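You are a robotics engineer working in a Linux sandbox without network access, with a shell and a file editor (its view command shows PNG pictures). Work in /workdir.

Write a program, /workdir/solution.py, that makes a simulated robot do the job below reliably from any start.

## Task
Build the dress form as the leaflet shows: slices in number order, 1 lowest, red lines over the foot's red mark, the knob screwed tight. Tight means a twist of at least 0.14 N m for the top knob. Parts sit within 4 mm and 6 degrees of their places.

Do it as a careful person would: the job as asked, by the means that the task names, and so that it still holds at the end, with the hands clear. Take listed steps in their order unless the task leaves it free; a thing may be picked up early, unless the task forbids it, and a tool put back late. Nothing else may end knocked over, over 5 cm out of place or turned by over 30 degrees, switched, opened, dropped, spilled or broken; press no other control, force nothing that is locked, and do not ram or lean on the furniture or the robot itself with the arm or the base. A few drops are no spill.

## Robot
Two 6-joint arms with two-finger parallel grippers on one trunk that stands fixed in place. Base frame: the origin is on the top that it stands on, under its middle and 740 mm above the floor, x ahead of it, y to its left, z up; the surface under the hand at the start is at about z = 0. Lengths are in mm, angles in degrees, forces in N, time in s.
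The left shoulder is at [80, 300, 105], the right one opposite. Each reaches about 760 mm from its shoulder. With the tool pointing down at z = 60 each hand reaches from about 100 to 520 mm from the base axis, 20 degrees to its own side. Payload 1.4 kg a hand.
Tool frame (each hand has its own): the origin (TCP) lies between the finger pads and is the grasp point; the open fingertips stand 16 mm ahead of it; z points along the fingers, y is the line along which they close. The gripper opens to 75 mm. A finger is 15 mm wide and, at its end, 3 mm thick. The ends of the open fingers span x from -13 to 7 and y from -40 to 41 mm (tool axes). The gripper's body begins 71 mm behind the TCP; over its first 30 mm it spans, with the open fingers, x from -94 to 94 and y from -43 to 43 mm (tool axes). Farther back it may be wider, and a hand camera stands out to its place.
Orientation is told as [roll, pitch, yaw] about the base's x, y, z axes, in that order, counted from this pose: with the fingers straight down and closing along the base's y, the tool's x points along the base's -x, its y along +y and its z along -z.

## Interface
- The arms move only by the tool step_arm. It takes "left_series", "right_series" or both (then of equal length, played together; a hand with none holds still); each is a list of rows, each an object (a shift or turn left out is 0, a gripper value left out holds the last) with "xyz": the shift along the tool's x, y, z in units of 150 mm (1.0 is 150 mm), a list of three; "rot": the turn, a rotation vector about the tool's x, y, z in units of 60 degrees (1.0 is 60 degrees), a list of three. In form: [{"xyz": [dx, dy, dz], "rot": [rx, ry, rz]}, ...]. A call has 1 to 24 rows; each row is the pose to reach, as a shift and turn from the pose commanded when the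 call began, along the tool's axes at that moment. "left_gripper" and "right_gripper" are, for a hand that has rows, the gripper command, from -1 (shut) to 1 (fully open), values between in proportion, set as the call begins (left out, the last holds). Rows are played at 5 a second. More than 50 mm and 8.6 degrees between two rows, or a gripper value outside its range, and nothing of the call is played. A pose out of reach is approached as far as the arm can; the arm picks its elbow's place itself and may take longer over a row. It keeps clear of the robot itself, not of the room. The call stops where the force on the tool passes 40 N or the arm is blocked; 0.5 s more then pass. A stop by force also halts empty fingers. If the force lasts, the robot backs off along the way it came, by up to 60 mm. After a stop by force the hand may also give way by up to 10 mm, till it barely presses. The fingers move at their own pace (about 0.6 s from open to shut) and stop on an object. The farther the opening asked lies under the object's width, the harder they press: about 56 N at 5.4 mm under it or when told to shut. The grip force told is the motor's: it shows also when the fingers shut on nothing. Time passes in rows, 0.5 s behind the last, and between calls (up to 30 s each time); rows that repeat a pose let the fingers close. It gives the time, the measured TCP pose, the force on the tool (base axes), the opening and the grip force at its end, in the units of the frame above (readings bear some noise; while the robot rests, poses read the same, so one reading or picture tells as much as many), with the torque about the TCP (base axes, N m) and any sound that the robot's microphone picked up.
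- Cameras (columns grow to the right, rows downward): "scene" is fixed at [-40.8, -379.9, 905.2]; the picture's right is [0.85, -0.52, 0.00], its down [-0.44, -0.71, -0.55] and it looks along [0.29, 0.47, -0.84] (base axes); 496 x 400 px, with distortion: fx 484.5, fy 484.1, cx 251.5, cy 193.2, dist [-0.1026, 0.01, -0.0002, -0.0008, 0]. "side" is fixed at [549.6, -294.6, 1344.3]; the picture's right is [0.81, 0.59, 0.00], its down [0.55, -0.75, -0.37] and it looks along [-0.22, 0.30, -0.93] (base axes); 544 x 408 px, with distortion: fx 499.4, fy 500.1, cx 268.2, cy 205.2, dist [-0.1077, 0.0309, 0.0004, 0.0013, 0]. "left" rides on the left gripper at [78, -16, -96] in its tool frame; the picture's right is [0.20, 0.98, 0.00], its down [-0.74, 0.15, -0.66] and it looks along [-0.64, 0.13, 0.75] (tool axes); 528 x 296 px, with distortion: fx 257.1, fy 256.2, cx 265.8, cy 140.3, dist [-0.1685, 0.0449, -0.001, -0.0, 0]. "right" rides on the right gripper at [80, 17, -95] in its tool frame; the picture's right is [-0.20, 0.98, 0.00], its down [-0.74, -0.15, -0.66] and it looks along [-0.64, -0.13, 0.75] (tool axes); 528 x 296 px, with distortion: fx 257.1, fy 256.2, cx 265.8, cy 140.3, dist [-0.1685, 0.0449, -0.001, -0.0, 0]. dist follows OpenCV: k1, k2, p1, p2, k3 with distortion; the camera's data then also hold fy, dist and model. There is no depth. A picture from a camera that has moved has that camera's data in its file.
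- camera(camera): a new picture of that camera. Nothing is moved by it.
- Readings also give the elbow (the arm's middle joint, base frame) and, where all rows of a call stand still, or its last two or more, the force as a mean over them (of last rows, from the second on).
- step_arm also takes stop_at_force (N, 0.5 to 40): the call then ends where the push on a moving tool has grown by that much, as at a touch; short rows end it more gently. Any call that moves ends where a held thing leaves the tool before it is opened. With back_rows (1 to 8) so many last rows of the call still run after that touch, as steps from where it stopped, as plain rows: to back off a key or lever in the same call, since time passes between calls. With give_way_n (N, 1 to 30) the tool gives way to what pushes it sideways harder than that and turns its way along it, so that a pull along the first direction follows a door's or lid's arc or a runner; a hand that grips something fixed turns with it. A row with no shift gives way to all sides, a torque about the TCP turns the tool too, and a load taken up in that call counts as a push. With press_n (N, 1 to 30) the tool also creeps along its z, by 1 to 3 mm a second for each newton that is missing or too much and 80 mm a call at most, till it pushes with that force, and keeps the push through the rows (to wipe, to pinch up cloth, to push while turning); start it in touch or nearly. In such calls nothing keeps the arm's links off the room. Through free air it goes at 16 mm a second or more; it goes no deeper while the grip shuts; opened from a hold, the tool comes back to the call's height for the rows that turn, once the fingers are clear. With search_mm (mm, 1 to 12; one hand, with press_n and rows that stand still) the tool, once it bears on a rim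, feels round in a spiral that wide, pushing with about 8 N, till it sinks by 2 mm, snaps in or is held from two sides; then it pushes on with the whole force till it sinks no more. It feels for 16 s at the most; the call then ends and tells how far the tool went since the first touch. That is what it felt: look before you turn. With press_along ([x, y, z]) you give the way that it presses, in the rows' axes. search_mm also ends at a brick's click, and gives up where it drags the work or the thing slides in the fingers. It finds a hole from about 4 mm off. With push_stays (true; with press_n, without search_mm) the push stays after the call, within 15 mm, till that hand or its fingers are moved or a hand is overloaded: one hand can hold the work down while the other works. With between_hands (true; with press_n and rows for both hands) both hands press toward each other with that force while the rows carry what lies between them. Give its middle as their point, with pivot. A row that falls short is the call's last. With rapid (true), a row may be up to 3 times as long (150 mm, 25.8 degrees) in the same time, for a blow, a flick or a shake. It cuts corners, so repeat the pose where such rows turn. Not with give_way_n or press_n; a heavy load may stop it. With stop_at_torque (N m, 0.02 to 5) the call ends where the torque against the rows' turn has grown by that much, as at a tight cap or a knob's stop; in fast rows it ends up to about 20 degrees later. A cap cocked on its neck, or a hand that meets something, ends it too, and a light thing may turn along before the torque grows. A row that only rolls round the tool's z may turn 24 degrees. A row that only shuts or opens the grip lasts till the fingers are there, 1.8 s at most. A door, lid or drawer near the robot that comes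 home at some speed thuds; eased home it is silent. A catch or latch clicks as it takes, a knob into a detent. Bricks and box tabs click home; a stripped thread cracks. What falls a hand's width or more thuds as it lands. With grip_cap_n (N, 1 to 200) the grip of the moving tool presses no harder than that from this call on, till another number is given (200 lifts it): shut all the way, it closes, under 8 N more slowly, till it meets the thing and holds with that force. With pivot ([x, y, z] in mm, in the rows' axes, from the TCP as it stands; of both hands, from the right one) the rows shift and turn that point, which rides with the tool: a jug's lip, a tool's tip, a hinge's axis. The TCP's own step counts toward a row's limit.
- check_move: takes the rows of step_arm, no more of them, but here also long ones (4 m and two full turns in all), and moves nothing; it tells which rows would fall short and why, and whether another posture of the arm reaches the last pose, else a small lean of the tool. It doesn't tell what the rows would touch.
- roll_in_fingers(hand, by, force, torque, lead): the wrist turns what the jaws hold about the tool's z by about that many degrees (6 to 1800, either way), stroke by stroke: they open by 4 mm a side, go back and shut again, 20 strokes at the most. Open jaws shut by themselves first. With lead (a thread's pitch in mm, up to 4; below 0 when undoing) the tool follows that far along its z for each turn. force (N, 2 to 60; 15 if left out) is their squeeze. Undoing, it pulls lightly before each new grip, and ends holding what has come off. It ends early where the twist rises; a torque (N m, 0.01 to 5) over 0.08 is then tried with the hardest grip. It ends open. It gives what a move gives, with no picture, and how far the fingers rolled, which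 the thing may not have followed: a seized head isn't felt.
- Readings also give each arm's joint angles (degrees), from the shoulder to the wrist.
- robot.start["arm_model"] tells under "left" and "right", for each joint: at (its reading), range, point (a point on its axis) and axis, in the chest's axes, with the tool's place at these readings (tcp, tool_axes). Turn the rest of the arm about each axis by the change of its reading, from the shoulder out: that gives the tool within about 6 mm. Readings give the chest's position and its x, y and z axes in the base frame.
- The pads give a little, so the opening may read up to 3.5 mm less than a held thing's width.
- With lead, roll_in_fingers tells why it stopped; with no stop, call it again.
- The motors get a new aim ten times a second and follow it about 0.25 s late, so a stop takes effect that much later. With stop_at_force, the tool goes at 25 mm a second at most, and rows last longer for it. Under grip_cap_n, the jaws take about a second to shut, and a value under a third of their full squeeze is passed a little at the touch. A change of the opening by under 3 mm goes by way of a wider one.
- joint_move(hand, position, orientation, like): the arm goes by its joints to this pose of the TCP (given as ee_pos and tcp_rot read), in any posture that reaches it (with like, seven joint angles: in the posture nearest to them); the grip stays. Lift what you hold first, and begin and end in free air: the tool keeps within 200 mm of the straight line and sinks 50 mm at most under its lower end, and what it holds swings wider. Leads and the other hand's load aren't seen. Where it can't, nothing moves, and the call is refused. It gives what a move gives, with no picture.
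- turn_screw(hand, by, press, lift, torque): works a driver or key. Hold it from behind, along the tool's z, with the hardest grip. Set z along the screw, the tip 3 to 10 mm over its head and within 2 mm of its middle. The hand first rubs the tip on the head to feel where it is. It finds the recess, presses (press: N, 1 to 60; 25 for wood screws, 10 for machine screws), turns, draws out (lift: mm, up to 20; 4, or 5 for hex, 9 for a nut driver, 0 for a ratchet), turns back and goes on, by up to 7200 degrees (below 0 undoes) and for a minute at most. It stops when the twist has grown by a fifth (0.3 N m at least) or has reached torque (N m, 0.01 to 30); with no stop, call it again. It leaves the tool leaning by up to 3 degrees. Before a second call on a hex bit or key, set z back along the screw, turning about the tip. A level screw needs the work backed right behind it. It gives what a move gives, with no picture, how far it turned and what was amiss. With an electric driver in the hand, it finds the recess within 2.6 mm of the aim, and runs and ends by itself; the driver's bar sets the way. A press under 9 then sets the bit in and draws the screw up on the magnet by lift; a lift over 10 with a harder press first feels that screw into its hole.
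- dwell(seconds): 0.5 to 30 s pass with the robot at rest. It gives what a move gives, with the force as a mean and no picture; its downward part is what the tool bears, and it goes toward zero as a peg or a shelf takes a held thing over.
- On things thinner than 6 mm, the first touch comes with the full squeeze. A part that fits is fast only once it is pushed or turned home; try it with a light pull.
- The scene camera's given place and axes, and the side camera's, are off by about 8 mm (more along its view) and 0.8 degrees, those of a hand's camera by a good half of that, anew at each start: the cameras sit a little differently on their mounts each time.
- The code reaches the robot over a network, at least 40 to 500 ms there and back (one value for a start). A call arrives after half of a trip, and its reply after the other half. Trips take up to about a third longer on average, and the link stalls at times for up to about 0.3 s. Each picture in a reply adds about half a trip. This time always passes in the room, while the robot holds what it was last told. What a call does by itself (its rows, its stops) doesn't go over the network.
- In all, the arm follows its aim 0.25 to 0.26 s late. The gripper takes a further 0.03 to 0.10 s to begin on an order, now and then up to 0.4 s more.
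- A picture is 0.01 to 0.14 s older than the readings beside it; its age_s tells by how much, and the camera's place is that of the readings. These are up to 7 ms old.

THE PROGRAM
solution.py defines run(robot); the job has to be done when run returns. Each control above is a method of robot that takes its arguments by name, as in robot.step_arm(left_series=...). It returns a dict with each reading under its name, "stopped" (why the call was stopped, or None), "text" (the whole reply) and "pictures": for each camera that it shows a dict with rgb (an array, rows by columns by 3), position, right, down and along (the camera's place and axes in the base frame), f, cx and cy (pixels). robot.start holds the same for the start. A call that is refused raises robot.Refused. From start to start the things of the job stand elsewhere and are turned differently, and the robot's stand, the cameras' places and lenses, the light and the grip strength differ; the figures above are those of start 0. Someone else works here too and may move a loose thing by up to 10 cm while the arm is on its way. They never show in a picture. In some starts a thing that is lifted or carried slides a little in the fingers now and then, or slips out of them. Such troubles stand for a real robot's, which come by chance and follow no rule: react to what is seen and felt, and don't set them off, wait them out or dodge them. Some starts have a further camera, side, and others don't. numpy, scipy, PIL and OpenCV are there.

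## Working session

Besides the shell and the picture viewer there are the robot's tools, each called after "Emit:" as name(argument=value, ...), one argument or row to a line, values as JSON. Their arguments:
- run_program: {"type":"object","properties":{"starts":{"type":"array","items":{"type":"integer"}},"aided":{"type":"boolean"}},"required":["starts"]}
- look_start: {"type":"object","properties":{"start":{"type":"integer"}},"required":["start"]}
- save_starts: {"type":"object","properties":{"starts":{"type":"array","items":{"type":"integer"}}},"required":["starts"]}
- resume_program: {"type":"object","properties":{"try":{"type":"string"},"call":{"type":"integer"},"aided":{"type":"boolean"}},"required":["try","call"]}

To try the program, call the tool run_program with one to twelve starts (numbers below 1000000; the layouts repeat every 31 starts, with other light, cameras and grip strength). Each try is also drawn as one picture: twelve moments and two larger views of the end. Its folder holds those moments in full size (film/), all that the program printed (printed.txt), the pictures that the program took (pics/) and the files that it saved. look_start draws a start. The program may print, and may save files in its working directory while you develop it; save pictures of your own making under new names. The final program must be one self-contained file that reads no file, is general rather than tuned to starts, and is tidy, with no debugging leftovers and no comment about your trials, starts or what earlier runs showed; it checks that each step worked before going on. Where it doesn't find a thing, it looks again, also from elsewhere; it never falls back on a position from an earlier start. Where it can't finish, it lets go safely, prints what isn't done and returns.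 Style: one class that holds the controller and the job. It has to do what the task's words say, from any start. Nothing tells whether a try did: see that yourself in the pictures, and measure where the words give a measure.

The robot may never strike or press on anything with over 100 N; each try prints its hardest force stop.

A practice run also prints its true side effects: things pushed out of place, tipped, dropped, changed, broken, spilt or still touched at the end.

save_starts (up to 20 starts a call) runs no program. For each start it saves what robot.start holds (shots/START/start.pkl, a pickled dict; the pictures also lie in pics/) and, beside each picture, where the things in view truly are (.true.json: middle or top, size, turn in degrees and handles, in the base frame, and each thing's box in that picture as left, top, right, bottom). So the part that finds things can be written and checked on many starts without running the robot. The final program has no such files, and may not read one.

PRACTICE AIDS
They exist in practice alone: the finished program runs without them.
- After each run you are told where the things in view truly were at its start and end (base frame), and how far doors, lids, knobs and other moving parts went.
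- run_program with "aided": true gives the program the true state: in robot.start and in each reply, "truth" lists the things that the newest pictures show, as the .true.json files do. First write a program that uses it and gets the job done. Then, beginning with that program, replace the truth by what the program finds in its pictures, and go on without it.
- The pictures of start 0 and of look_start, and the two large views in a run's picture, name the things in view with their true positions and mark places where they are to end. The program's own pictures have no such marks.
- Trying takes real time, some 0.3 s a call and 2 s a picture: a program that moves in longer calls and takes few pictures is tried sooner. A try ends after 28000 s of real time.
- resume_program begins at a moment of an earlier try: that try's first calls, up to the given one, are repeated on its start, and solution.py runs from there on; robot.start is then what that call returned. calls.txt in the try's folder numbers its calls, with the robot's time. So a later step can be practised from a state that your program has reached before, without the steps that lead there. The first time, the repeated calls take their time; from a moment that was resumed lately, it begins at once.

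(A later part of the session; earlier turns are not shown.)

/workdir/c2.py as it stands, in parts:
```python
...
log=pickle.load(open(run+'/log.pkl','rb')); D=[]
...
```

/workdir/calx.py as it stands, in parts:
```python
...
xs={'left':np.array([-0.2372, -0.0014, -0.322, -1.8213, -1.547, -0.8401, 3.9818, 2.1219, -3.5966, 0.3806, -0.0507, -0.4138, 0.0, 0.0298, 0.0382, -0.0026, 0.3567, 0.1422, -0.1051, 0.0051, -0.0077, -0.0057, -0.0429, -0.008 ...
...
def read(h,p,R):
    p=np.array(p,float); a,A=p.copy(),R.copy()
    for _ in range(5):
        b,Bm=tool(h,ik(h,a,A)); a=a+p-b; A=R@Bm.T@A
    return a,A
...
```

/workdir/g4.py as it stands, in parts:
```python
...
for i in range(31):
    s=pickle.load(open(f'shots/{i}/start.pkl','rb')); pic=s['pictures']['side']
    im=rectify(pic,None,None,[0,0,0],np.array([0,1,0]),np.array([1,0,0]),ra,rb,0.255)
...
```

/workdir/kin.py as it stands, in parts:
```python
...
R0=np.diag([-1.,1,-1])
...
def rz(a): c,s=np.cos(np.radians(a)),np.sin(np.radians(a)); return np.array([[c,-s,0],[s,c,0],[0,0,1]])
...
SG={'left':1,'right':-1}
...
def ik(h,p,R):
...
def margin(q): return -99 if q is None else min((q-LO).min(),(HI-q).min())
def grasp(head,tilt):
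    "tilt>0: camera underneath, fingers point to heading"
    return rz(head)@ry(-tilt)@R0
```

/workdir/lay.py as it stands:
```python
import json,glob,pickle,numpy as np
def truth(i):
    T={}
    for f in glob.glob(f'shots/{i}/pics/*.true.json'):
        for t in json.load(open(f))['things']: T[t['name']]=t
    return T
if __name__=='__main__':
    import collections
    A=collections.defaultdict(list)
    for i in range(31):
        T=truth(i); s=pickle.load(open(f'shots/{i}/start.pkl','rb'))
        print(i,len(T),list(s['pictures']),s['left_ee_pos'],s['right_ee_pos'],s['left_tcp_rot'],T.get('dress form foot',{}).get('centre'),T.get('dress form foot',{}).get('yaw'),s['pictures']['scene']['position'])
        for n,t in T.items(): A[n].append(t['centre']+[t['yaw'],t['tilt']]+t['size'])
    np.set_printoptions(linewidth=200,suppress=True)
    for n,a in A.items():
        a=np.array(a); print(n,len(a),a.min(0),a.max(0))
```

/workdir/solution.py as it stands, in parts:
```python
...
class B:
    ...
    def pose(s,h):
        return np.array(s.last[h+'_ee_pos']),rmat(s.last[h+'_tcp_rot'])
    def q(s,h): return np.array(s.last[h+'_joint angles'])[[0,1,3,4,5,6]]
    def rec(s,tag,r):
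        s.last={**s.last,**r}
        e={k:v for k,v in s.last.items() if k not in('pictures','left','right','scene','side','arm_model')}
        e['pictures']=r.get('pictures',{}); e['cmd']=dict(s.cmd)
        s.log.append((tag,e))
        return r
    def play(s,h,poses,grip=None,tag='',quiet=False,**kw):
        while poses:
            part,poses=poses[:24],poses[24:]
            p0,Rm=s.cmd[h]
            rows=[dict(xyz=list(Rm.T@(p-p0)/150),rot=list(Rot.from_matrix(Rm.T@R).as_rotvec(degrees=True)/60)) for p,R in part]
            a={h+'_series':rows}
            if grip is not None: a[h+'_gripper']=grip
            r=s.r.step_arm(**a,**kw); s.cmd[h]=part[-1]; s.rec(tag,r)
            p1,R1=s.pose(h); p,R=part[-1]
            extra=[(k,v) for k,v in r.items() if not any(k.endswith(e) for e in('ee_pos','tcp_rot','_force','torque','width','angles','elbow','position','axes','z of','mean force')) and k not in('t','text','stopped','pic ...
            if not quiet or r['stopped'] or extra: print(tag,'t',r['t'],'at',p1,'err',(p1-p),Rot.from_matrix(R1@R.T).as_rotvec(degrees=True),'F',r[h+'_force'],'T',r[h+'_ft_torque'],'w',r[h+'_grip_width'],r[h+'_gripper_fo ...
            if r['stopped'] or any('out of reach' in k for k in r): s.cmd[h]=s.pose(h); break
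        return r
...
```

View /workdir/v/a.png

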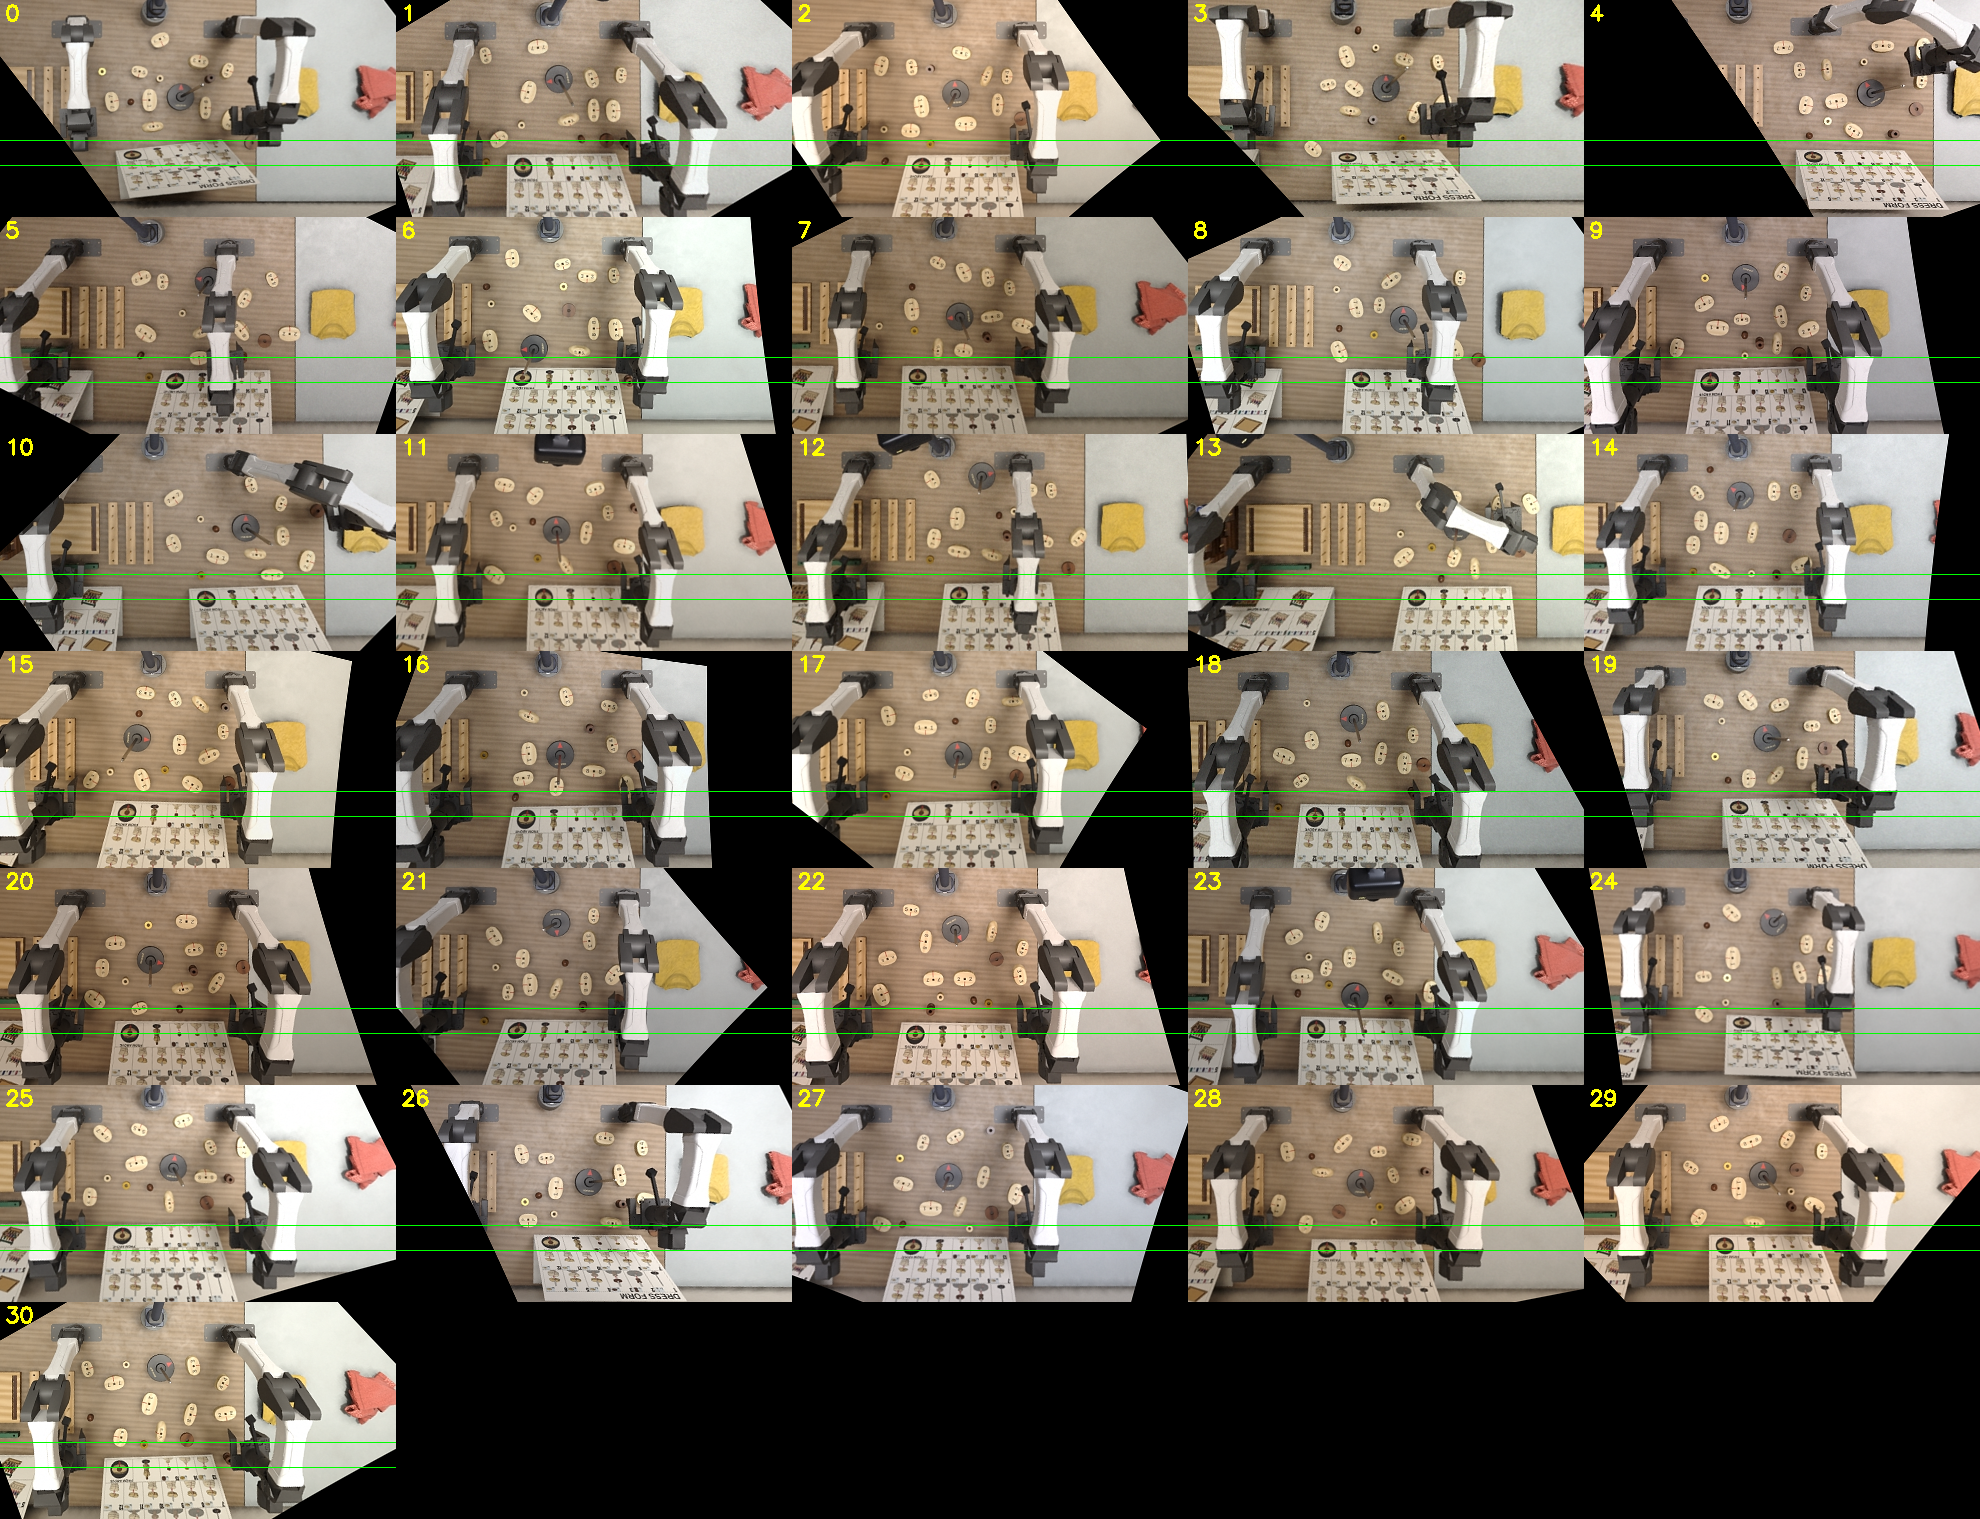

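```bash
cd /workdir; mkdir -p src
cat > src/a_head.py <<'E'
"""Builds the dress form: stem, hem plate, slices 1 to 9, neck and collar go on the rod, then the knob.

Lengths are in mm and angles in degrees. The arms' readings are some millimetres and degrees off, so
a Kalman filter learns each arm's errors, together with the places of the parts, from the edges that
the hand cameras see. All planning is done in that corrected frame.
"""
import itertools

import cv2
import numpy as np
from scipy import ndimage
from scipy.optimize import linear_sum_assignment
from scipy.spatial.transform import Rotation

SIDE = {"left": 1, "right": -1}
JOINT_LOW = np.array([-148., -88, 2, -88, 2, -118])
JOINT_HIGH = np.array([173., 118, 175, 88, 178, 118])
FINGERS_DOWN = np.diag([-1., 1, -1])
WRIST_TO_TCP = np.array([44, 0, 166.3])
UP = np.array([0., 0, 1])
FULL_OPEN = 75.0

# Spread of an arm's unknown errors, in the order of the filter's state.
ARM_ERRORS = np.concatenate([
    [0.7, 0.7, 0.7, 2.0, 2.0, 2.0],     # joint offsets
    [4.0, 4.0, 4.0, 0.5, 0.5, 0.5],     # camera mount: shift, turn
    [4.0, 4.0, 3.0, 0.5, 0.5, 0.01],    # arm base: shift, turn
    [0.01, 0.1, 0.1, 0.5, 0.7, 0.5],    # sag per N m of gravity load
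    [0.15, 0.05, 0.05, 0.05, 0.05, 0.1],  # play, to the side of the last motion
    [0.01, 0.05, 0.05, 0.15, 0.15, 0.15],  # play, to the side of the gravity load
])

# The hand as balls in the tool frame: x, y, z, radius. The fingers' y counts from the pad outward.
FINGER_BALLS = np.array([[4.5, 1.5, 13.5, 3], [-0.5, 1.5, 13.5, 3], [3, 3, 6, 4.5], [-4, 2, 6, 4], [1, 4, -4, 6.5],
                         [-10, 3, -4, 5.5], [-3, 7, -20, 11], [-22, 5, -22, 10], [-6, 13, -45, 19],
                         [-36, 13, -50, 19], [-60, 13, -62, 15]])
BODY_BALLS = np.array([[x, y, -78, 19] for x in (-7, -36, -65) for y in (-30, 0, 30)]
                      + [[-84, 0, -92, 19]] + [[-44, 0, z, 35] for z in (-110, -140, -170, -200)], float)
CAMERA_BALLS = np.array([[5, -6, -121, 11], [25, -9, -120, 11], [45, -12, -119, 11], [65, -15, -117, 11],
                         [91, -18, -110, 20]], float)


class Trouble(Exception):
    """A step did not work."""


def rot(axis, angle):
    """Rotation matrices about x, y or z (axis 0, 1 or 2) for an array of angles."""
    angle = np.radians(angle)
    i, j = (axis + 1) % 3, (axis + 2) % 3
    matrix = np.zeros(np.shape(angle) + (3, 3))
    matrix[..., axis, axis] = 1
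    matrix[..., i, i] = matrix[..., j, j] = np.cos(angle)
    matrix[..., j, i] = np.sin(angle)
    matrix[..., i, j] = -np.sin(angle)
    return matrix


def from_rotvec(vector):
    return Rotation.from_rotvec(vector, degrees=True).as_matrix()


def to_rotvec(matrix):
    return Rotation.from_matrix(matrix).as_rotvec(degrees=True)


def apply(matrix, vector):
    return (matrix @ np.asarray(vector, float)[..., None])[..., 0]


def inverse(matrix):
    return np.swapaxes(matrix, -1, -2)


def wrap(angle):
    return (angle + 180) % 360 - 180


def length(vector):
    return np.linalg.norm(vector, axis=-1)


def bearing(vector):
    return np.degrees(np.arctan2(vector[..., 1], vector[..., 0]))


def hand_axes(heading, tilt):
    """Tool axes with a level closing line and the fingers tilted from straight down toward the heading."""
    return rot(2, heading) @ rot(1, -np.asarray(tilt)) @ FINGERS_DOWN


E
cat > src/c_arm.py <<'E'
    # ---------------------------------------------------------------- kinematics

    @staticmethod
    def chain(hand, q):
        """Nominal TCP, tool axes, joint centres (shoulder to wrist) and wrist link axes at joint angles q."""
        side = SIDE[hand]
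        plane = rot(2, -side * q[..., 0])
        shoulder = np.array([60, 300 * side, 105]) + apply(plane, [20, 0, 0])
        elbow = shoulder + apply(plane @ rot(1, q[..., 1]), [0, 0, 264])
        fourth = elbow + apply(plane @ rot(1, q[..., 1] + q[..., 2] - 90), [245, 0, 60])
        link = plane @ rot(1, q[..., 1] + q[..., 2] + q[..., 3] - 180)
        wrist = fourth + apply(link, [0, 0, -74])
        axes = link @ rot(0, side * (q[..., 4] - 90)) @ rot(2, side * q[..., 5]) @ FINGERS_DOWN
        return wrist + apply(axes, WRIST_TO_TCP), axes, (shoulder, elbow, fourth, wrist), link

    @staticmethod
    def nominal_joints(hand, point, axes):
        """Joint angles of the nominal arm for a pose; a pose too far away gets an elbow beyond its range."""
        side = SIDE[hand]
        wrist = point - apply(axes, WRIST_TO_TCP) - [60, 300 * side, 105]
        plane = bearing(wrist)
        turn = rot(2, -plane) @ axes @ FINGERS_DOWN
        pitch = np.arctan2(turn[..., 0, 2], turn[..., 2, 2])
        out = length(wrist[..., :2]) - 20 + 74 * np.sin(pitch)
        up = wrist[..., 2] + 74 * np.cos(pitch)
        span = np.hypot(out, up)
        upper = np.arctan2(out, up) - np.arccos(np.clip((span ** 2 + 6071) / (528 * span), -1, 1))
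        fore = np.degrees(np.arctan2(60, 245) - np.arctan2(up - 264 * np.cos(upper), out - 264 * np.sin(upper)))
        upper = np.degrees(upper)
        return np.stack([-side * plane, upper, wrap(fore - upper) + 90 - 90 * (span > 513),
                         wrap(np.degrees(pitch) - fore + 90),
                         90 + side * np.degrees(np.arcsin(np.clip(-turn[..., 1, 2], -1, 1))),
                         side * np.degrees(np.arctan2(turn[..., 1, 0], turn[..., 1, 1]))], -1)

    def gravity_load(self, hand, q):
        """Rough torque of the arm's own weight about each joint, in N m."""
        side = SIDE[hand]
        point, axes, (shoulder, elbow, fourth, wrist), link = self.chain(hand, q)
        masses = [(1.4, (shoulder + elbow) / 2), (1.0, (elbow + fourth) / 2), (0.45, fourth), (0.4, wrist),
                  (0.9, point + apply(axes, [-35, 0, -90]))]
        joints = [(shoulder, link[..., 1], 0), (elbow, link[..., 1], 1), (fourth, link[..., 1], 3),
                  (wrist, side * link[..., 0], 4), (wrist, -side * axes[..., 2], 4)]
        loads = [np.zeros(q.shape[:-1])]
        for centre, axis, first in joints:
            lever = sum(mass * (place - centre) for mass, place in masses[first:])
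            loads.append(9.81e-3 * (lever[..., 0] * axis[..., 1] - lever[..., 1] * axis[..., 0]))
        return np.stack(loads, -1)

    def joint_errors(self, hand, q, errors, way=0):
        load = self.gravity_load(hand, q)
        return (errors[..., :6] + errors[..., 18:24] * load + errors[..., 24:30] * way
                + errors[..., 30:36] * np.tanh(load / 0.1))

    def true_chain(self, hand, q, errors=None, way=0):
        """Like chain, but where the arm truly is when its joints read q."""
        errors = self.errors(hand) if errors is None else errors
        point, axes, centres, link = self.chain(hand, q + self.joint_errors(hand, q, errors, way))
        base, lean = np.array([60, 300 * SIDE[hand], 0]), from_rotvec(errors[..., 15:18])
        point, *centres = [base + errors[..., 12:15] + apply(lean, p - base) for p in (point, *centres)]
        return point, lean @ axes, centres, lean @ link

    def joints_for(self, hand, point, axes):
        """The joint readings at which the tool truly has this pose."""
        errors = self.errors(hand)
        base, lean = np.array([60, 300 * SIDE[hand], 0]), from_rotvec(errors[15:18])
        q = self.nominal_joints(hand, base + apply(lean.T, point - base - errors[12:15]), lean.T @ axes)
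        return q - self.joint_errors(hand, q - errors[:6], errors)

    @staticmethod
    def joint_room(q):
        return np.minimum(q - JOINT_LOW, JOINT_HIGH - q).min(-1)

    def read_pose(self, hand):
        turn = Rotation.from_euler("xyz", self.reading[hand + "_tcp_rot"], degrees=True).as_matrix()
        return np.array(self.reading[hand + "_ee_pos"], float), turn @ FINGERS_DOWN

    def joints(self, hand):
        return self.nominal_joints(hand, *self.read_pose(hand))

    def pose(self, hand):
        return self.true_chain(hand, self.joints(hand), way=self.way[hand])[:2]

    def opening(self, hand):
        return self.reading[hand + "_grip_width"]

    # ---------------------------------------------------------------- clearance and routes

    def balls(self, hand, q, opening, load=None):
        """Centres and radii of balls round the arm: fingers and load first, then hand, wrist and links."""
        point, axes, (shoulder, elbow, fourth, wrist), link = self.true_chain(hand, q)
        finger = FINGER_BALLS + [0, opening / 2, 0, 0]
        local = [finger, finger * [1, -1, 1, 1], CAMERA_BALLS * [1, SIDE[hand], 1, 1], BODY_BALLS]
        local = np.vstack(local if load is None else [load] + local)
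        links = [(wrist + apply(link, [55, 0, 0]), 40), (fourth + apply(link, [55, 0, -30]), 38), (fourth, 48)]
        links += [(elbow + (fourth - elbow) * part, 42) for part in (0.8, 0.6, 0.4, 0.2)]
        links += [(shoulder + (elbow - shoulder) * part, 60 if part == 1 else 42) for part in (1, 0.8, 0.6, 0.4, 0.2)]
        centres = np.concatenate([point[..., None, :] + local[:, :3] @ inverse(axes),
                                  np.stack([centre for centre, _ in links], -2)], -2)
        return centres, np.concatenate([local[:, 3], [radius for _, radius in links]])

    def clearance(self, hand, q, opening, load=None, skip=(), low=False):
        """Least gap between the arm and all else. With low, fingertips and load may come down to the table."""
        centres, radii = self.balls(hand, q, opening, load)
        tips = np.arange(len(radii)) < 2 * len(FINGER_BALLS) + (0 if load is None else len(load))
        gap = centres[..., 2] - radii + 100 * (low & tips)
        posts = self.posts(skip)
        across = np.maximum(length(centres[..., None, :2] - posts[:, :2]) - posts[:, 2], 0)
        above = np.maximum(centres[..., None, 2] - posts[:, 3], 0)
        to_posts = np.hypot(across, above) - radii[:, None]
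        to_posts[..., -9:, 0 if hand == "left" else 1] = np.inf
        gap = np.minimum(gap, to_posts.min(-1))
        cells = np.moveaxis((centres - ROOM_CORNER) / ROOM_CELL, -1, 0)
        gap = np.minimum(gap, ndimage.map_coordinates(self.room, cells, order=1, mode="nearest") - radii)
        other = self.other(hand)
        far, far_radii = self.balls(other, self.joints(other), FULL_OPEN)
        big = far_radii > 18
        to_other = (length(centres[..., None, :] - far[big]) - far_radii[big]).min(-1) - radii - 25
        to_self = (length(centres[..., :-9, None, :] - centres[..., None, -5:, :]) - radii[-5:]).min(-1) - radii[:-9]
        return np.minimum(np.minimum(gap, to_other).min(-1), to_self.min(-1) - 5)

    def route(self, hand, goal, opening, load=None):
        """Joint-space corners of a free way to the goal, found by two random trees; None if there is none."""
        start = self.joints(hand)
        gaps = self.clearance(hand, np.array([start, goal]), opening, load)
        weight = np.array([7, 8, 6, 4, 3.5, 2.2])

        def free(a, b):
            path = np.linspace(a, b, int(length((b - a) * weight) / 12) + 2)
            wanted = np.minimum(gaps[0] - 2 + 0.15 * length((path - start) * weight),
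                                gaps[1] - 2 + 0.15 * length((path - goal) * weight))
            return bool((self.clearance(hand, path, opening, load) > np.minimum(wanted, 22)).all())

        if free(start, goal):
            return [goal]
        trees = [[[start]], [[goal]]]
        for attempt in range(1500):
            grown, met = trees[attempt % 2], trees[1 - attempt % 2]
            aim = start + (goal - start) * self.random.random() + self.random.normal(0, [20, 25, 25, 30, 25, 30])
            aim = np.clip(aim, JOINT_LOW + 5, JOINT_HIGH - 5)
            branch = min(grown, key=lambda way: length((way[-1] - aim) * weight))
            aim = branch[-1] + (aim - branch[-1]) * min(1, 250 / length((aim - branch[-1]) * weight))
            if not free(branch[-1], aim):
                continue
            grown.append(branch + [aim])
            partner = min(met, key=lambda way: length((way[-1] - aim) * weight))
            if free(aim, partner[-1]):
                corners = (grown[-1] + partner[::-1])[::1 - 2 * (attempt % 2)]
                short, at = [], 0
                while at < len(corners) - 1:
                    at = next(k for k in range(len(corners) - 1, at, -1) if k == at + 1 or free(corners[at], corners[k]))
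                    short.append(corners[at])
                return short
        return None

    # ---------------------------------------------------------------- moving

    def note(self, reply):
        """Takes in a reply's readings and keeps track of the way that each joint last turned."""
        before = {hand: self.joints(hand) for hand in SIDE}
        self.reading.update(reply)
        for hand in SIDE:
            self.way[hand] = np.clip(self.way[hand] + (self.joints(hand) - before[hand]) / 0.12, -1, 1)
        return reply

    def play(self, hand, path, opening=None, **options):
        """Plays joint readings, one a row. Tells whether the arm got to the end without a stop."""
        path = np.atleast_2d(path)
        for first in range(0, len(path), 24):
            part = path[first:first + 24]
            here, here_axes = self.read_pose(hand)
            points, axes = self.chain(hand, part)[:2]
            rows = [{"xyz": (shift / 150).tolist(), "rot": (turn / 60).tolist()}
                    for shift, turn in zip((points - here) @ here_axes, to_rotvec(here_axes.T @ axes))]
            grip = {} if opening is None else {hand + "_gripper": float(np.clip(opening / 37.5 - 1, -1, 1))}
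            reply = self.note(self.robot.step_arm(**{hand + "_series": rows}, **grip, **options))
            if reply["stopped"] or any("out of reach" in key for key in reply):
                return False
            if len(part) > 1:
                last_step = part[-1] - part[-2]
                self.way[hand] = np.where(np.abs(last_step) > 0.3, np.sign(last_step), self.way[hand])
        return True

    def rows_between(self, hand, start, goal, stride):
        """Joint readings from start to goal, the tool moving by at most stride and 7 degrees a row."""
        fine = np.linspace(start, goal, 30)
        points, axes = self.chain(hand, fine)[:2]
        turns = length(to_rotvec(inverse(axes[:-1]) @ axes[1:]))
        count = 29 * max(length(np.diff(points, axis=0)).max() / stride, turns.max() / 7, np.abs(goal - start).max() / 290)
        return np.linspace(start, goal, int(count) + 2)[1:]

    def travel(self, hand, goal, opening=None):
        """Goes to joint readings through free air."""
        for _ in range(4):
            load = self.load_balls(hand)
            corners = self.route(hand, goal, max(self.opening(hand), opening or 0), load)
            if corners is None:
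                break
            corners = [self.joints(hand)] + corners
            stride = 42 if load is None else 30
            if self.play(hand, np.vstack([self.rows_between(hand, a, b, stride)
                                          for a, b in zip(corners, corners[1:])]), opening):
                return
        raise Trouble(f"the {hand} arm found no free way")

    def line(self, hand, point, axes):
        """Joint readings along the straight line to a pose, as a function of the stride."""
        here, here_axes = self.pose(hand)
        return here, here_axes, point - here, to_rotvec(here_axes.T @ axes)

    def slide(self, hand, point, axes=None, stride=20, **options):
        """Moves the tool along a straight line."""
        here, here_axes = self.pose(hand)
        turn = np.zeros(3) if axes is None else to_rotvec(here_axes.T @ axes)
        count = int(max(length(point - here) / stride, length(turn) / 6)) + 1
        parts = np.arange(count + 1)[:, None] / count
        path = self.joints_for(hand, here + parts * (point - here), here_axes @ from_rotvec(parts * turn))
        return self.play(hand, path[1:] - path[0] + self.joints(hand), **options)

    def settle(self, hand, point, axes, within=0.7, tries=4):
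        """Corrects the pose until friction leaves no more than a small error."""
        for _ in range(tries):
            here, here_axes = self.pose(hand)
            if length(point - here) < within and length(to_rotvec(here_axes.T @ axes)) < 0.8:
                break
            self.slide(hand, point, axes, stride=10)

    def grip(self, hand, opening, force=200):
        """Sets the fingers, the arm at rest, and waits for them."""
        rows = [{"xyz": [0, 0, 0], "rot": [0, 0, 0]}] * 4
        self.note(self.robot.step_arm(**{hand + "_series": rows, hand + "_gripper": min(opening / 37.5 - 1, 1)},
                                      grip_cap_n=force))

    @staticmethod
    def other(hand):
        return "left" if hand == "right" else "right"

E
python3 - <<'E'
s=open('/workdir/src/c_arm.py').read()
a=s.index('    def line(self'); b=s.index('    def slide(self')
open('/workdir/src/c_arm.py','w').write(s[:a]+s[b:])
E
cat > mock.py <<'E'
"kinematic stand-in for dry runs"
import pickle,numpy as np
from kin import *
class Mock:
    class Refused(Exception): pass
    def __init__(s,i):
        s.start=pickle.load(open(f'shots/{i}/start.pkl','rb')); s.st={k:v for k,v in s.start.items() if k.startswith(('left_','right_'))}; s.t=0; s.n=0
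        from lay import truth
        s.start['truth']=list(truth(i).values())
    def rep(s,**k): return dict(s.st,t=s.t,stopped=None,text='',pictures={},truth=s.start['truth'],**k)
    def step_arm(s,**k):
        s.n+=1; ex={}
        for h in SG:
            if h+'_series' not in k: continue
            rows=k[h+'_series']; assert 1<=len(rows)<=24
            p0=np.array(s.st[h+'_ee_pos']);R=Rot.from_euler('xyz',s.st[h+'_tcp_rot'],degrees=True).as_matrix()@R0; lp,lR=p0,R
            for r in rows:
                p=p0+R@np.array(r['xyz'])*150; RR=R@Rot.from_rotvec(np.array(r['rot'])*60,degrees=True).as_matrix()
                assert np.linalg.norm(p-lp)<50 and Rot.from_matrix(lR.T@RR).magnitude()<np.radians(8.6),'row too long'
                if margin(ik(h,p,RR))<0: ex={'out of reach':1}; print('MOCK out of reach',h,p.round(),ik(h,p,RR)); break
                lp,lR=p,RR
            s.t+=0.5+len(rows)/5
            s.st[h+'_ee_pos']=list(lp); s.st[h+'_tcp_rot']=list(Rot.from_matrix(lR@R0).as_euler('xyz',degrees=True))
            if h+'_gripper' in k: s.st[h+'_grip_width']=(k[h+'_gripper']+1)*37.5
        return s.rep(**ex)
    def dwell(s,**k): return s.rep()
    def camera(s,camera): return dict(stopped=None,text='',pictures={camera:s.start['pictures'][camera]},truth=s.start['truth'])
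E
cat > exp.py <<'E'
ROOM_CORNER=np.array([-120.,-800,0]); ROOM_CELL=8
class Exp:
#ARM
    def __init__(self,robot):
        self.robot=robot; self.reading=dict(robot.start); self.way={h:np.zeros(6) for h in SIDE}; self.random=np.random.default_rng(0)
        self.T={t['name']:t for t in robot.start['truth']}; self.log=[]; self.load={h:None for h in SIDE}
        X,Y,Z=np.meshgrid(np.arange(-120,900,8),np.arange(-800,1100,8),np.arange(0,400,8),indexing='ij')
        occ=((X-520+0.09*(Y-100)>Z*0.53)&(Z<270)&(Y>-160)&(Y<290))|((Y<-255)&(X>200)&(Z<48))
        self.room=ndimage.distance_transform_edt(~occ)*8-4
    def errors(self,h): x=xs[h]; return np.r_[x[:12],x[30:36],x[12:30]]
    def load_balls(self,h): return self.load[h]
    def posts(self,skip):
        P=[[60,300,55,150],[60,-300,55,150],[-5,0,40,1000],[0,0,55,90]]
        for n,t in self.T.items():
            if n in skip or 'rail' in n: continue
            c=t['centre']; a,b,hh=t['size']
            if 'foot' in n: P+=[[c[0],c[1],53,14],[c[0],c[1],7,252]]
            else: P+=[[*(np.array(c)+rot(2,t['yaw'])@[k*(a-b)/2,0,0])[:2],b/2+1,hh] for k in(-1,0,1)]
        return np.array(P,float)
    def cam(self,c,tag):
        r=self.robot.camera(camera=c); self.log.append((tag,dict({k:v for k,v in self.reading.items() if k.startswith(('left_','right_'))},way=dict(self.way),pictures=r['pictures'],truth=r['truth']))); return r
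    def say(self,h,tag):
        r=self.reading; print(tag,'t',r['t'],self.pose(h)[0].round(1),'F',r[h+'_force'],'T',r[h+'_ft_torque'],'w',r[h+'_grip_width'],r[h+'_gripper_force'],r['stopped'] or '',[l for l in r['text'].split('\n') if not l.startswith(('left_','right_','t:','chest','left joints'))])
    def tr(self,*names):
        r=self.cam('side','side'); print('   ',[(t['name'][-9:],t['centre'],t['yaw'],t['tilt'],[(k,v) for k,v in t.items() if k not in('name','centre','yaw','tilt','size','box','foot_top_z')]) for t in r['truth'] if any(n in t['name'] for n in names)])
    def go(self,h,p,R,**k):
        q=self.joints_for(h,p,R); assert self.joint_room(q)>1,q; self.travel(h,q,**k)
    def pick(self,h,name,head,tilt,w,z=19):
        c=self.T[name]['centre']; R=hand_axes(head,tilt); p=np.r_[c[:2],z]-rot(2,head)@[5,0,0]
        print('clear',self.clearance(h,self.joints_for(h,p,R),w,skip=[name],low=True))
        self.go(h,p+UP*60,R,opening=w); self.cam(h,'pre '+name)
        self.slide(h,p,R,stride=10); self.settle(h,p,R); self.say(h,'at'); self.cam(h,'at '+name)
        self.grip(h,0); self.say(h,'shut'); self.cam(h,'shut '+name); self.T.pop(name)
        self.slide(h,p+UP*60,R); self.load[h]=np.array([[0,0,5,30.]]); self.cam(h,'held '+name)
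    def thread(self,h,name,head,tilt,w,off=(0,0,0)):
        R=hand_axes(head,tilt); p=np.array([329,107,275.])-rot(2,head)@[5,0,0]+off
        self.go(h,p+UP*25,R); self.cam(h,'high '+name); self.slide(h,p,R); self.settle(h,p,R); self.say(h,'over'); self.cam(h,'over '+name)
        ok=self.slide(h,p-UP*45,R,stride=4,stop_at_force=8); self.say(h,'ins'); self.cam(h,'in '+name); self.tr(name,'foot')
        if ok: self.slide(h,p-UP*85,R,stride=8,stop_at_force=8); self.say(h,'ins'); self.cam(h,'in '+name)
        self.grip(h,w); self.say(h,'open'); self.load[h]=None; self.tr(name,'foot')
        self.slide(h,p+UP*20,R)
    def main(self):
        h='left'
        self.go('right',np.array([300,-400,300.]),hand_axes(-10,35))
        self.pick(h,'turned stem',20,33,50,z=24); self.thread(h,'turned stem',-35,33,50)
        self.pick(h,'number two slice',-22,38,75,z=19); self.thread(h,'number two slice',-91,38,75)
        R=hand_axes(-50,40); p=np.array([329,107,215.])
        self.go(h,p+UP*80,R,opening=50); self.slide(h,p,R); self.grip(h,0); self.say(h,'rod'); self.cam(h,'rod'); self.tr('foot')
        for a in(5,10,20,30):
            self.slide(h,p,hand_axes(-50+a,40)); self.say(h,'turn'); self.tr('foot')
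        self.note(self.robot.dwell(seconds=1)); self.say(h,'dwell')
        self.slide(h,p+UP*15,hand_axes(-20,40),stride=4); self.note(self.robot.dwell(seconds=1)); self.say(h,'lift'); self.tr('foot')
        self.slide(h,p+UP*15,R); self.say(h,'back'); self.tr('foot')
        self.slide(h,p,R,stride=4); self.grip(h,50); self.slide(h,p+UP*80,R); self.tr('foot','two')
def run(robot):
    import pickle
    e=Exp(robot)
    try: e.main()
    finally: pickle.dump(e.log,open('log.pkl','wb'))
E
cat > bexp.py <<'E'
import sys
s=open('src/a_head.py').read()+''.join(l for l in open('calx.py') if l.startswith('xs='))+open(sys.argv[1]).read().replace('#ARM\n',open('src/c_arm.py').read())
open('solution.py','w').write(s)
E
python3 bexp.py exp.py; time python3 -c "
import mock,solution; solution.run(mock.Mock(0))" | cut -c1-100
```

```text
clear 12.769148025664872
at t 5.5 [254.3 217.3  24. ] F [0.7, -0.5, 0.5] T [-0.01, 0.01, 0.0] w 50.0 0.1  ['']
shut t 6.8 [254.3 217.3  24. ] F [0.7, -0.5, 0.5] T [-0.01, 0.01, 0.0] w 0.0 0.1  ['']
over t 13.5 [324.9 109.9 275.1] F [0.7, -0.5, 0.5] T [-0.01, 0.01, 0.0] w 0.0 0.1  ['']
ins t 16.4 [324.9 109.9 230. ] F [0.7, -0.5, 0.5] T [-0.01, 0.01, 0.0] w 0.0 0.1  ['']
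    [('form foot', [329.0, 107.0, 125.0], -91.0, 0, []), ('rned stem', [259.0, 219.0, 16.0], 3.0, 0,
ins t 17.9 [324.9 109.9 190. ] F [0.7, -0.5, 0.5] T [-0.01, 0.01, 0.0] w 0.0 0.1  ['']
open t 19.2 [324.9 109.9 190. ] F [0.7, -0.5, 0.5] T [-0.01, 0.01, 0.0] w 50.0 0.1  ['']
    [('form foot', [329.0, 107.0, 125.0], -91.0, 0, []), ('rned stem', [259.0, 219.0, 16.0], 3.0, 0,
clear 24.996541819833613
at t 25.299999999999997 [414.4 299.9  19. ] F [0.7, -0.5, 0.5] T [-0.01, 0.01, 0.0] w 75.0 0.1  ['']
shut t 26.599999999999998 [414.4 299.9  19. ] F [0.7, -0.5, 0.5] T [-0.01, 0.01, 0.0] w 0.0 0.1  [''Traceback (most recent call last):
  File "<string>", line 2, in <module>
    import mock,solution; solution.run(mock.Mock(0))
                          ~~~~~~~~~~~~^^^^^^^^^^^^^^
  File "/workdir/solution.py", line 380, in run
    try: e.main()
         ~~~~~~^^
  File "/workdir/solution.py", line 368, in main
    self.pick(h,'number two slice',-22,38,75,z=19); self.thread(h,'number two slice',-91,38,75)
                                                    ~~~~~~~~~~~^^^^^^^^^^^^^^^^^^^^^^^^^^^^^^^^
  File "/workdir/solution.py", line 359, in thread
    self.go(h,p+UP*25,R); self.cam(h,'high '+name); self.slide(h,p,R); self.settle(h,p,R); self.say(h,'over'); self.cam(h,'over '+name)
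    ~~~~~~~^^^^^^^^^^^^^
  File "/workdir/solution.py", line 349, in go
    q=self.joints_for(h,p,R); assert self.joint_room(q)>1,q; self.travel(h,q,**k)
                                     ^^^^^^^^^^^^^^^^^^^^
AssertionError: [ 23.40496283  17.51956664  43.43498377 104.87449958  55.7920736
 -61.63800144]

real	0m1.075s
user	0m0.900s
sys	0m0.233s
```

```bash
cd /workdir; cat > k2.py <<'E'
from kin import *
from lay import truth
for i in range(31):
    f=truth(i)['dress form foot']; c=f['centre'][:2]; s=''
    for h in SG:
        def mt(hd):
            for t in range(20,61):
                if all(margin(ik(h,np.r_[c,z]-rz(hd)@[5,0,0],grasp(hd,t)))>4 for z in(278,200)): return t
            return 99
        r=np.degrees(np.arctan2(c[1]-300*SG[h],c[0]-60)); d=(f['yaw']-r+90)%180-90
        s+=' | %s dist %3d off %4d tilt %2d best %2d'%(h[0],np.hypot(c[0]-60,c[1]-300*SG[h]),d,mt(r+d),mt(r))
    print('%2d'%i,s)
E
python3 k2.py
python3 - <<'E'
s=open('exp.py').read()
a=s.index("        self.pick(h,'number two slice'"); b=s.index("        R=hand_axes(-50,40)")
line=s[a:b]; s=s[:a]+s[b:]
s=s.replace("hand_axes(-50,40)","hand_axes(-65,40)").replace("for a in(5,10,20,30):","for a in(5,10,25,50):").replace("-50+a","-65+a").replace("hand_axes(-20,40),stride=4","hand_axes(-15,40),stride=4")
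s=s.replace("self.slide(h,p+UP*15,R); self.say(h,'back'); self.tr('foot')","R=hand_axes(-15,40)")
s=s.replace("self.tr('foot','two')\n","self.tr('foot','two')\n        f=[t for t in self.log[-1][1]['truth'] if 'foot' in t['name']][0]; self.foot=f['centre'][:2]; fy=f['yaw'] if f['yaw']>-80 else -41\n"+line.replace('-91,38','fy,33').replace('-22,38','-22,33'))
s=s.replace("p=np.array([329,107,275.])","p=np.array([*self.foot,275.])").replace("self.log=[];","self.log=[]; self.foot=[329,107];").replace('p+UP*25','p+UP*12').replace('p+UP*20','p+UP*5').replace("p+UP*80","p+UP*65")
open('exp.py','w').write(s)
E
python3 bexp.py exp.py; python3 -c "
import mock,solution; solution.run(mock.Mock(0))" 2>&1| cut -c1-60 | grep -v '^   ' | tail -22
```

```text
 0  | l dist 331 off  -55 tilt 52 best 28 | r dist 487 off   32 tilt 45 best 40
 1  | l dist 320 off   65 tilt 99 best 27 | r dist 388 off  -50 tilt 45 best 30
 2  | l dist 356 off  -39 tilt 36 best 28 | r dist 421 off   39 tilt 40 best 32
 3  | l dist 273 off  -59 tilt 99 best 28 | r dist 525 off   29 tilt 51 best 47
 4  | l dist 334 off   79 tilt 99 best 28 | r dist 851 off   46 tilt 99 best 99
 5  | l dist 151 off   17 tilt 48 best 39 | r dist 536 off   89 tilt 99 best 48
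 6  | l dist 540 off   46 tilt 99 best 49 | r dist 467 off  -26 tilt 41 best 37
 7  | l dist 370 off   45 tilt 41 best 29 | r dist 460 off  -45 tilt 48 best 36
 8  | l dist 286 off  -75 tilt 99 best 27 | r dist 613 off   30 tilt 99 best 99
 9  | l dist 286 off  -40 tilt 37 best 27 | r dist 358 off    3 tilt 29 best 29
10  | l dist 259 off   79 tilt 99 best 28 | r dist 698 off   22 tilt 99 best 99
11  | l dist 377 off  -39 tilt 37 best 29 | r dist 415 off   42 tilt 41 best 32
12  | l dist 158 off   86 tilt 99 best 38 | r dist 456 off  -64 tilt 99 best 36
13  | l dist 287 off   58 tilt 99 best 27 | r dist 789 off   18 tilt 99 best 99
14  | l dist 321 off   24 tilt 30 best 27 | r dist 329 off   70 tilt 99 best 28
15  | l dist 429 off   51 tilt 49 best 33 | r dist 326 off  -52 tilt 48 best 28
16  | l dist 386 off  -47 tilt 42 best 30 | r dist 447 off   41 tilt 44 best 35
17  | l dist 383 off  -43 tilt 40 best 30 | r dist 459 off   45 tilt 48 best 36
18  | l dist 285 off   58 tilt 99 best 27 | r dist 381 off  -68 tilt 99 best 30
19  | l dist 304 off  -35 tilt 34 best 27 | r dist 480 off   47 tilt 52 best 39
20  | l dist 402 off   38 tilt 38 best 31 | r dist 365 off  -64 tilt 99 best 29
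21  | l dist 283 off  -15 tilt 29 best 27 | r dist 349 off   21 tilt 30 best 28
22  | l dist 288 off    3 tilt 27 best 27 | r dist 358 off   47 tilt 42 best 29
23  | l dist 462 off  -72 tilt 99 best 37 | r dist 521 off   33 tilt 52 best 46
24  | l dist 185 off   15 tilt 36 best 34 | r dist 455 off   60 tilt 99 best 36
25  | l dist 308 off  -51 tilt 47 best 27 | r dist 430 off   21 tilt 35 best 33
26  | l dist 307 off  -66 tilt 99 best 27 | r dist 527 off   25 tilt 50 best 47
27  | l dist 369 off  -40 tilt 37 best 29 | r dist 406 off   38 tilt 38 best 31
28  | l dist 350 off  -53 tilt 48 best 28 | r dist 455 off   31 tilt 41 best 36
29  | l dist 316 off  -50 tilt 46 best 27 | r dist 469 off   31 tilt 42 best 38
30  | l dist 303 off  -89 tilt 99 best 27 | r dist 356 off  -40 tilt 37 best 28
clear 12.769148025664872
at t 5.5 [254.3 217.3  24. ] F [0.7, -0.5, 0.5] T [-0.01, 0.
shut t 6.8 [254.3 217.3  24. ] F [0.7, -0.5, 0.5] T [-0.01, 
over t 13.299999999999999 [324.9 109.9 275.1] F [0.7, -0.5, 
ins t 16.2 [324.9 109.9 230. ] F [0.7, -0.5, 0.5] T [-0.01, 
ins t 17.7 [324.9 109.9 190. ] F [0.7, -0.5, 0.5] T [-0.01, 
open t 19.0 [324.9 109.9 190. ] F [0.7, -0.5, 0.5] T [-0.01,
rod t 26.0 [329.  107.2 215. ] F [0.7, -0.5, 0.5] T [-0.01, 
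turn t 26.7 [329.5 107.7 215.1] F [0.7, -0.5, 0.5] T [-0.01,
turn t 27.4 [329. 107. 215.] F [0.7, -0.5, 0.5] T [-0.01, 0.
turn t 28.5 [329. 107. 215.] F [0.7, -0.5, 0.5] T [-0.01, 0.
turn t 30.0 [329.  107.  214.9] F [0.7, -0.5, 0.5] T [-0.01,
dwell t 30.0 [329.  107.  214.9] F [0.7, -0.5, 0.5] T [-0.01
lift t 31.3 [328.9 106.9 230. ] F [0.7, -0.5, 0.5] T [-0.01,
clear 24.97369259527552
at t 43.3 [414.5 299.9  19.1] F [0.7, -0.5, 0.5] T [-0.01, 0
shut t 44.599999999999994 [414.5 299.9  19.1] F [0.7, -0.5, 
over t 49.9 [325.2 110.3 275.1] F [0.7, -0.5, 0.5] T [-0.01,
ins t 52.8 [325.2 110.2 230. ] F [0.7, -0.5, 0.5] T [-0.01, 
ins t 54.3 [325.2 110.2 190. ] F [0.7, -0.5, 0.5] T [-0.01, 
open t 55.599999999999994 [325.2 110.2 190. ] F [0.7, -0.5, 
```

Emit:
run_program(
  starts=[0],
  aided=true,
)

```text
start 0: the program ran to its end; ended at 86 s after 75 calls; force stops 0; side effects: none; picture: runs/008_start0/film.png
truly, at the start (base frame, mm): dress form foot middle [329.0, 107.0, 125.0], turned -91.0 degrees; turned stem middle [259.0, 219.0, 16.0], turned 3.0 degrees; hem plate middle [509.0, 387.0, 5.0], turned -16.0 degrees; number one slice middle [342.0, -16.0, 9.0], turned 0.0 degrees; number two slice middle [419.0, 298.0, 9.0], turned 158.0 degrees; number three slice middle [192.0, 178.0, 9.0], turned -101.0 degrees; number four slice middle [226.0, 289.0, 9.0], turned 158.0 degrees; number five slice middle [232.0, -55.0, 9.0], turned 76.0 degrees; number six slice middle [108.0, 26.0, 9.0], turned 114.0 degrees; number seven slice middle [348.0, -162.0, 9.0], turned -170.0 degrees; number eight slice middle [373.0, 205.0, 9.0], turned 179.0 degrees; number nine slice middle [446.0, -1.0, 9.0], turned -84.0 degrees; pale neck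 middle [258.0, 24.0, 9.0], turned 86.0 degrees; brass collar middle [229.0, -201.0, 5.0], turned 144.0 degrees; top knob middle [349.0, -89.0, 14.0], turned -45.0 degrees; peg rail middle [330.0, -276.0, 22.0], turned 0.0 degrees
truly, at the end (base frame, mm): dress form foot middle [322.0, 110.0, 125.0], turned -15.0 degrees; turned stem middle [322.0, 110.0, 36.0], turned 24.0 degrees; hem plate middle [509.0, 387.0, 5.0], turned -16.0 degrees; number one slice middle [342.0, -16.0, 9.0], turned 0.0 degrees; number two slice middle [321.0, 108.0, 61.0], turned 166.0 degrees; number three slice middle [192.0, 178.0, 9.0], turned -101.0 degrees; number four slice middle [226.0, 289.0, 9.0], turned 158.0 degrees; number five slice middle [232.0, -55.0, 9.0], turned 76.0 degrees; number six slice middle [108.0, 26.0, 9.0], turned 114.0 degrees; number seven slice middle [348.0, -162.0, 9.0], turned -170.0 degrees; number eight slice middle [373.0, 205.0, 9.0], turned 179.0 degrees; number nine slice middle [446.0, -1.0, 9.0], turned -84.0 degrees; pale neck middle [258.0, 24.0, 9.0], turned 86.0 degrees; brass collar middle [229.0, -201.0, 5.0], turned 144.0 degrees; top knob middle [349.0, -89.0, 14.0], turned -45.0 degrees; peg rail middle [330.0, -412.0, 22.0], turned 0.0 degrees
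F [0.5, 0.7, 0.7] T [0.02, -0.06, 0.01] w 30.7 56.2  []
over t 19.6 [324.6 109.7 274.8] F [-0.6, 0.6, -1.7] T [0.01, -0.05, 0.0] w 30.7 56.3  []
ins t 22.9 [325.2 110.4 231.8] F [0.4, -0.5, 0.7] T [0.05, 0.03, 0.01] w 30.7 56.1  []
    [('form foot', [329.0, 107.0, 125.0], -91.0, 0, []), ('rned stem', [329.0, 106.0, 223.0], -51.0, 1, [])]
ins t 25.7 [325.2 110.5 190.9] F [1.0, -0.7, 1.1] T [0.04, 0.04, 0.03] w 30.7 56.1  []
open t 27.6 [325.  110.1 190.8] F [-0.5, 0.3, -0.5] T [0.01, -0.05, 0.03] w 49.6 0.1  ['heard: thud']
    [('form foot', [329.0, 107.0, 125.0], -91.0, 0, []), ('rned stem', [329.0, 107.0, 36.0], -52.0, 0, [])]
rod t 35.7 [329.2 107.9 213.4] F [-0.7, 0.7, 0.1] T [0.02, -0.1, -0.04] w 10.4 56.5  []
    [('form foot', [328.0, 107.0, 125.0], -90.0, 0, [])]
turn t 37.0 [328.4 107.9 213.6] F [1.5, 1.9, 0.4] T [-0.01, -0.15, -0.13] w 10.4 56.1  []
    [('form foot', [327.0, 107.0, 125.0], -86.0, 0, [])]
turn t 38.3 [328.  107.5 213.7] F [1.1, 0.0, 0.1] T [0.04, 0.01, -0.17] w 10.4 55.9  []
    [('form foot', [326.0, 106.0, 125.0], -80.0, 0, [])]
turn t 39.8 [328.6 108.3 213.4] F [1.1, 1.1, -0.2] T [-0.05, -0.06, -0.19] w 10.0 56.2  []
    [('form foot', [328.0, 108.0, 125.0], -63.0, 0, [])]
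turn t 41.8 [325.1 107.  213.3] F [0.7, 1.8, -2.0] T [0.18, 0.08, -0.25] w 8.9 54.4  []
    [('form foot', [324.0, 107.0, 125.0], -15.0, 0, [])]
dwell t 43.7 [325.3 107.  213.4] F [-0.2, 0.6, -1.1] T [0.05, 0.15, -0.04] w 7.8 55.5  []
lift t 47.0 [325.4 106.6 214.4] F [-0.5, -0.1, -7.7] T [-0.21, -0.21, -0.02] w 7.8 56.1  []
    [('form foot', [323.0, 108.0, 126.0], -14.0, 1, [])]
    [('form foot', [322.0, 110.0, 125.0], -15.0, 0, []), ('two slice', [419.0, 298.0, 9.0], 158.0, 0, [])]
clear 24.97369259527552
at t 63.6 [413.9 300.9  18.6] F [0.0, -0.2, -1.1] T [0.03, -0.01, -0.01] w 74.7 0.1  []
shut t 65.5 [413.4 300.3  18.8] F [-0.4, -0.8, -0.6] T [0.01, -0.01, -0.02] w 54.8 55.5  []
over t 75.8 [317.  111.  274.5] F [-0.6, 0.6, -1.6] T [0.0, -0.01, 0.03] w 54.8 55.4  []
ins t 79.1 [315.4 111.2 229.7] F [0.5, -1.4, 1.1] T [0.01, 0.01, 0.01] w 54.8 56.0  []
    [('form foot', [322.0, 110.0, 125.0], -15.0, 0, []), ('two slice', [322.0, 109.0, 221.0], 165.0, 1, [])]
ins t 81.8 [315.9 111.4 190.2] F [0.3, -0.6, 0.4] T [-0.01, 0.05, 0.05] w 54.8 55.8  []
open t 83.7 [318.3 109.9 190.4] F [-0.2, -0.9, 1.3] T [0.0, -0.01, 0.01] w 74.7 0.0  ['heard: thud']
    [('form foot', [322.0, 110.0, 125.0], -15.0, 0, []), ('two slice', [321.0, 108.0, 61.0], 166.0, 0, [])]
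```

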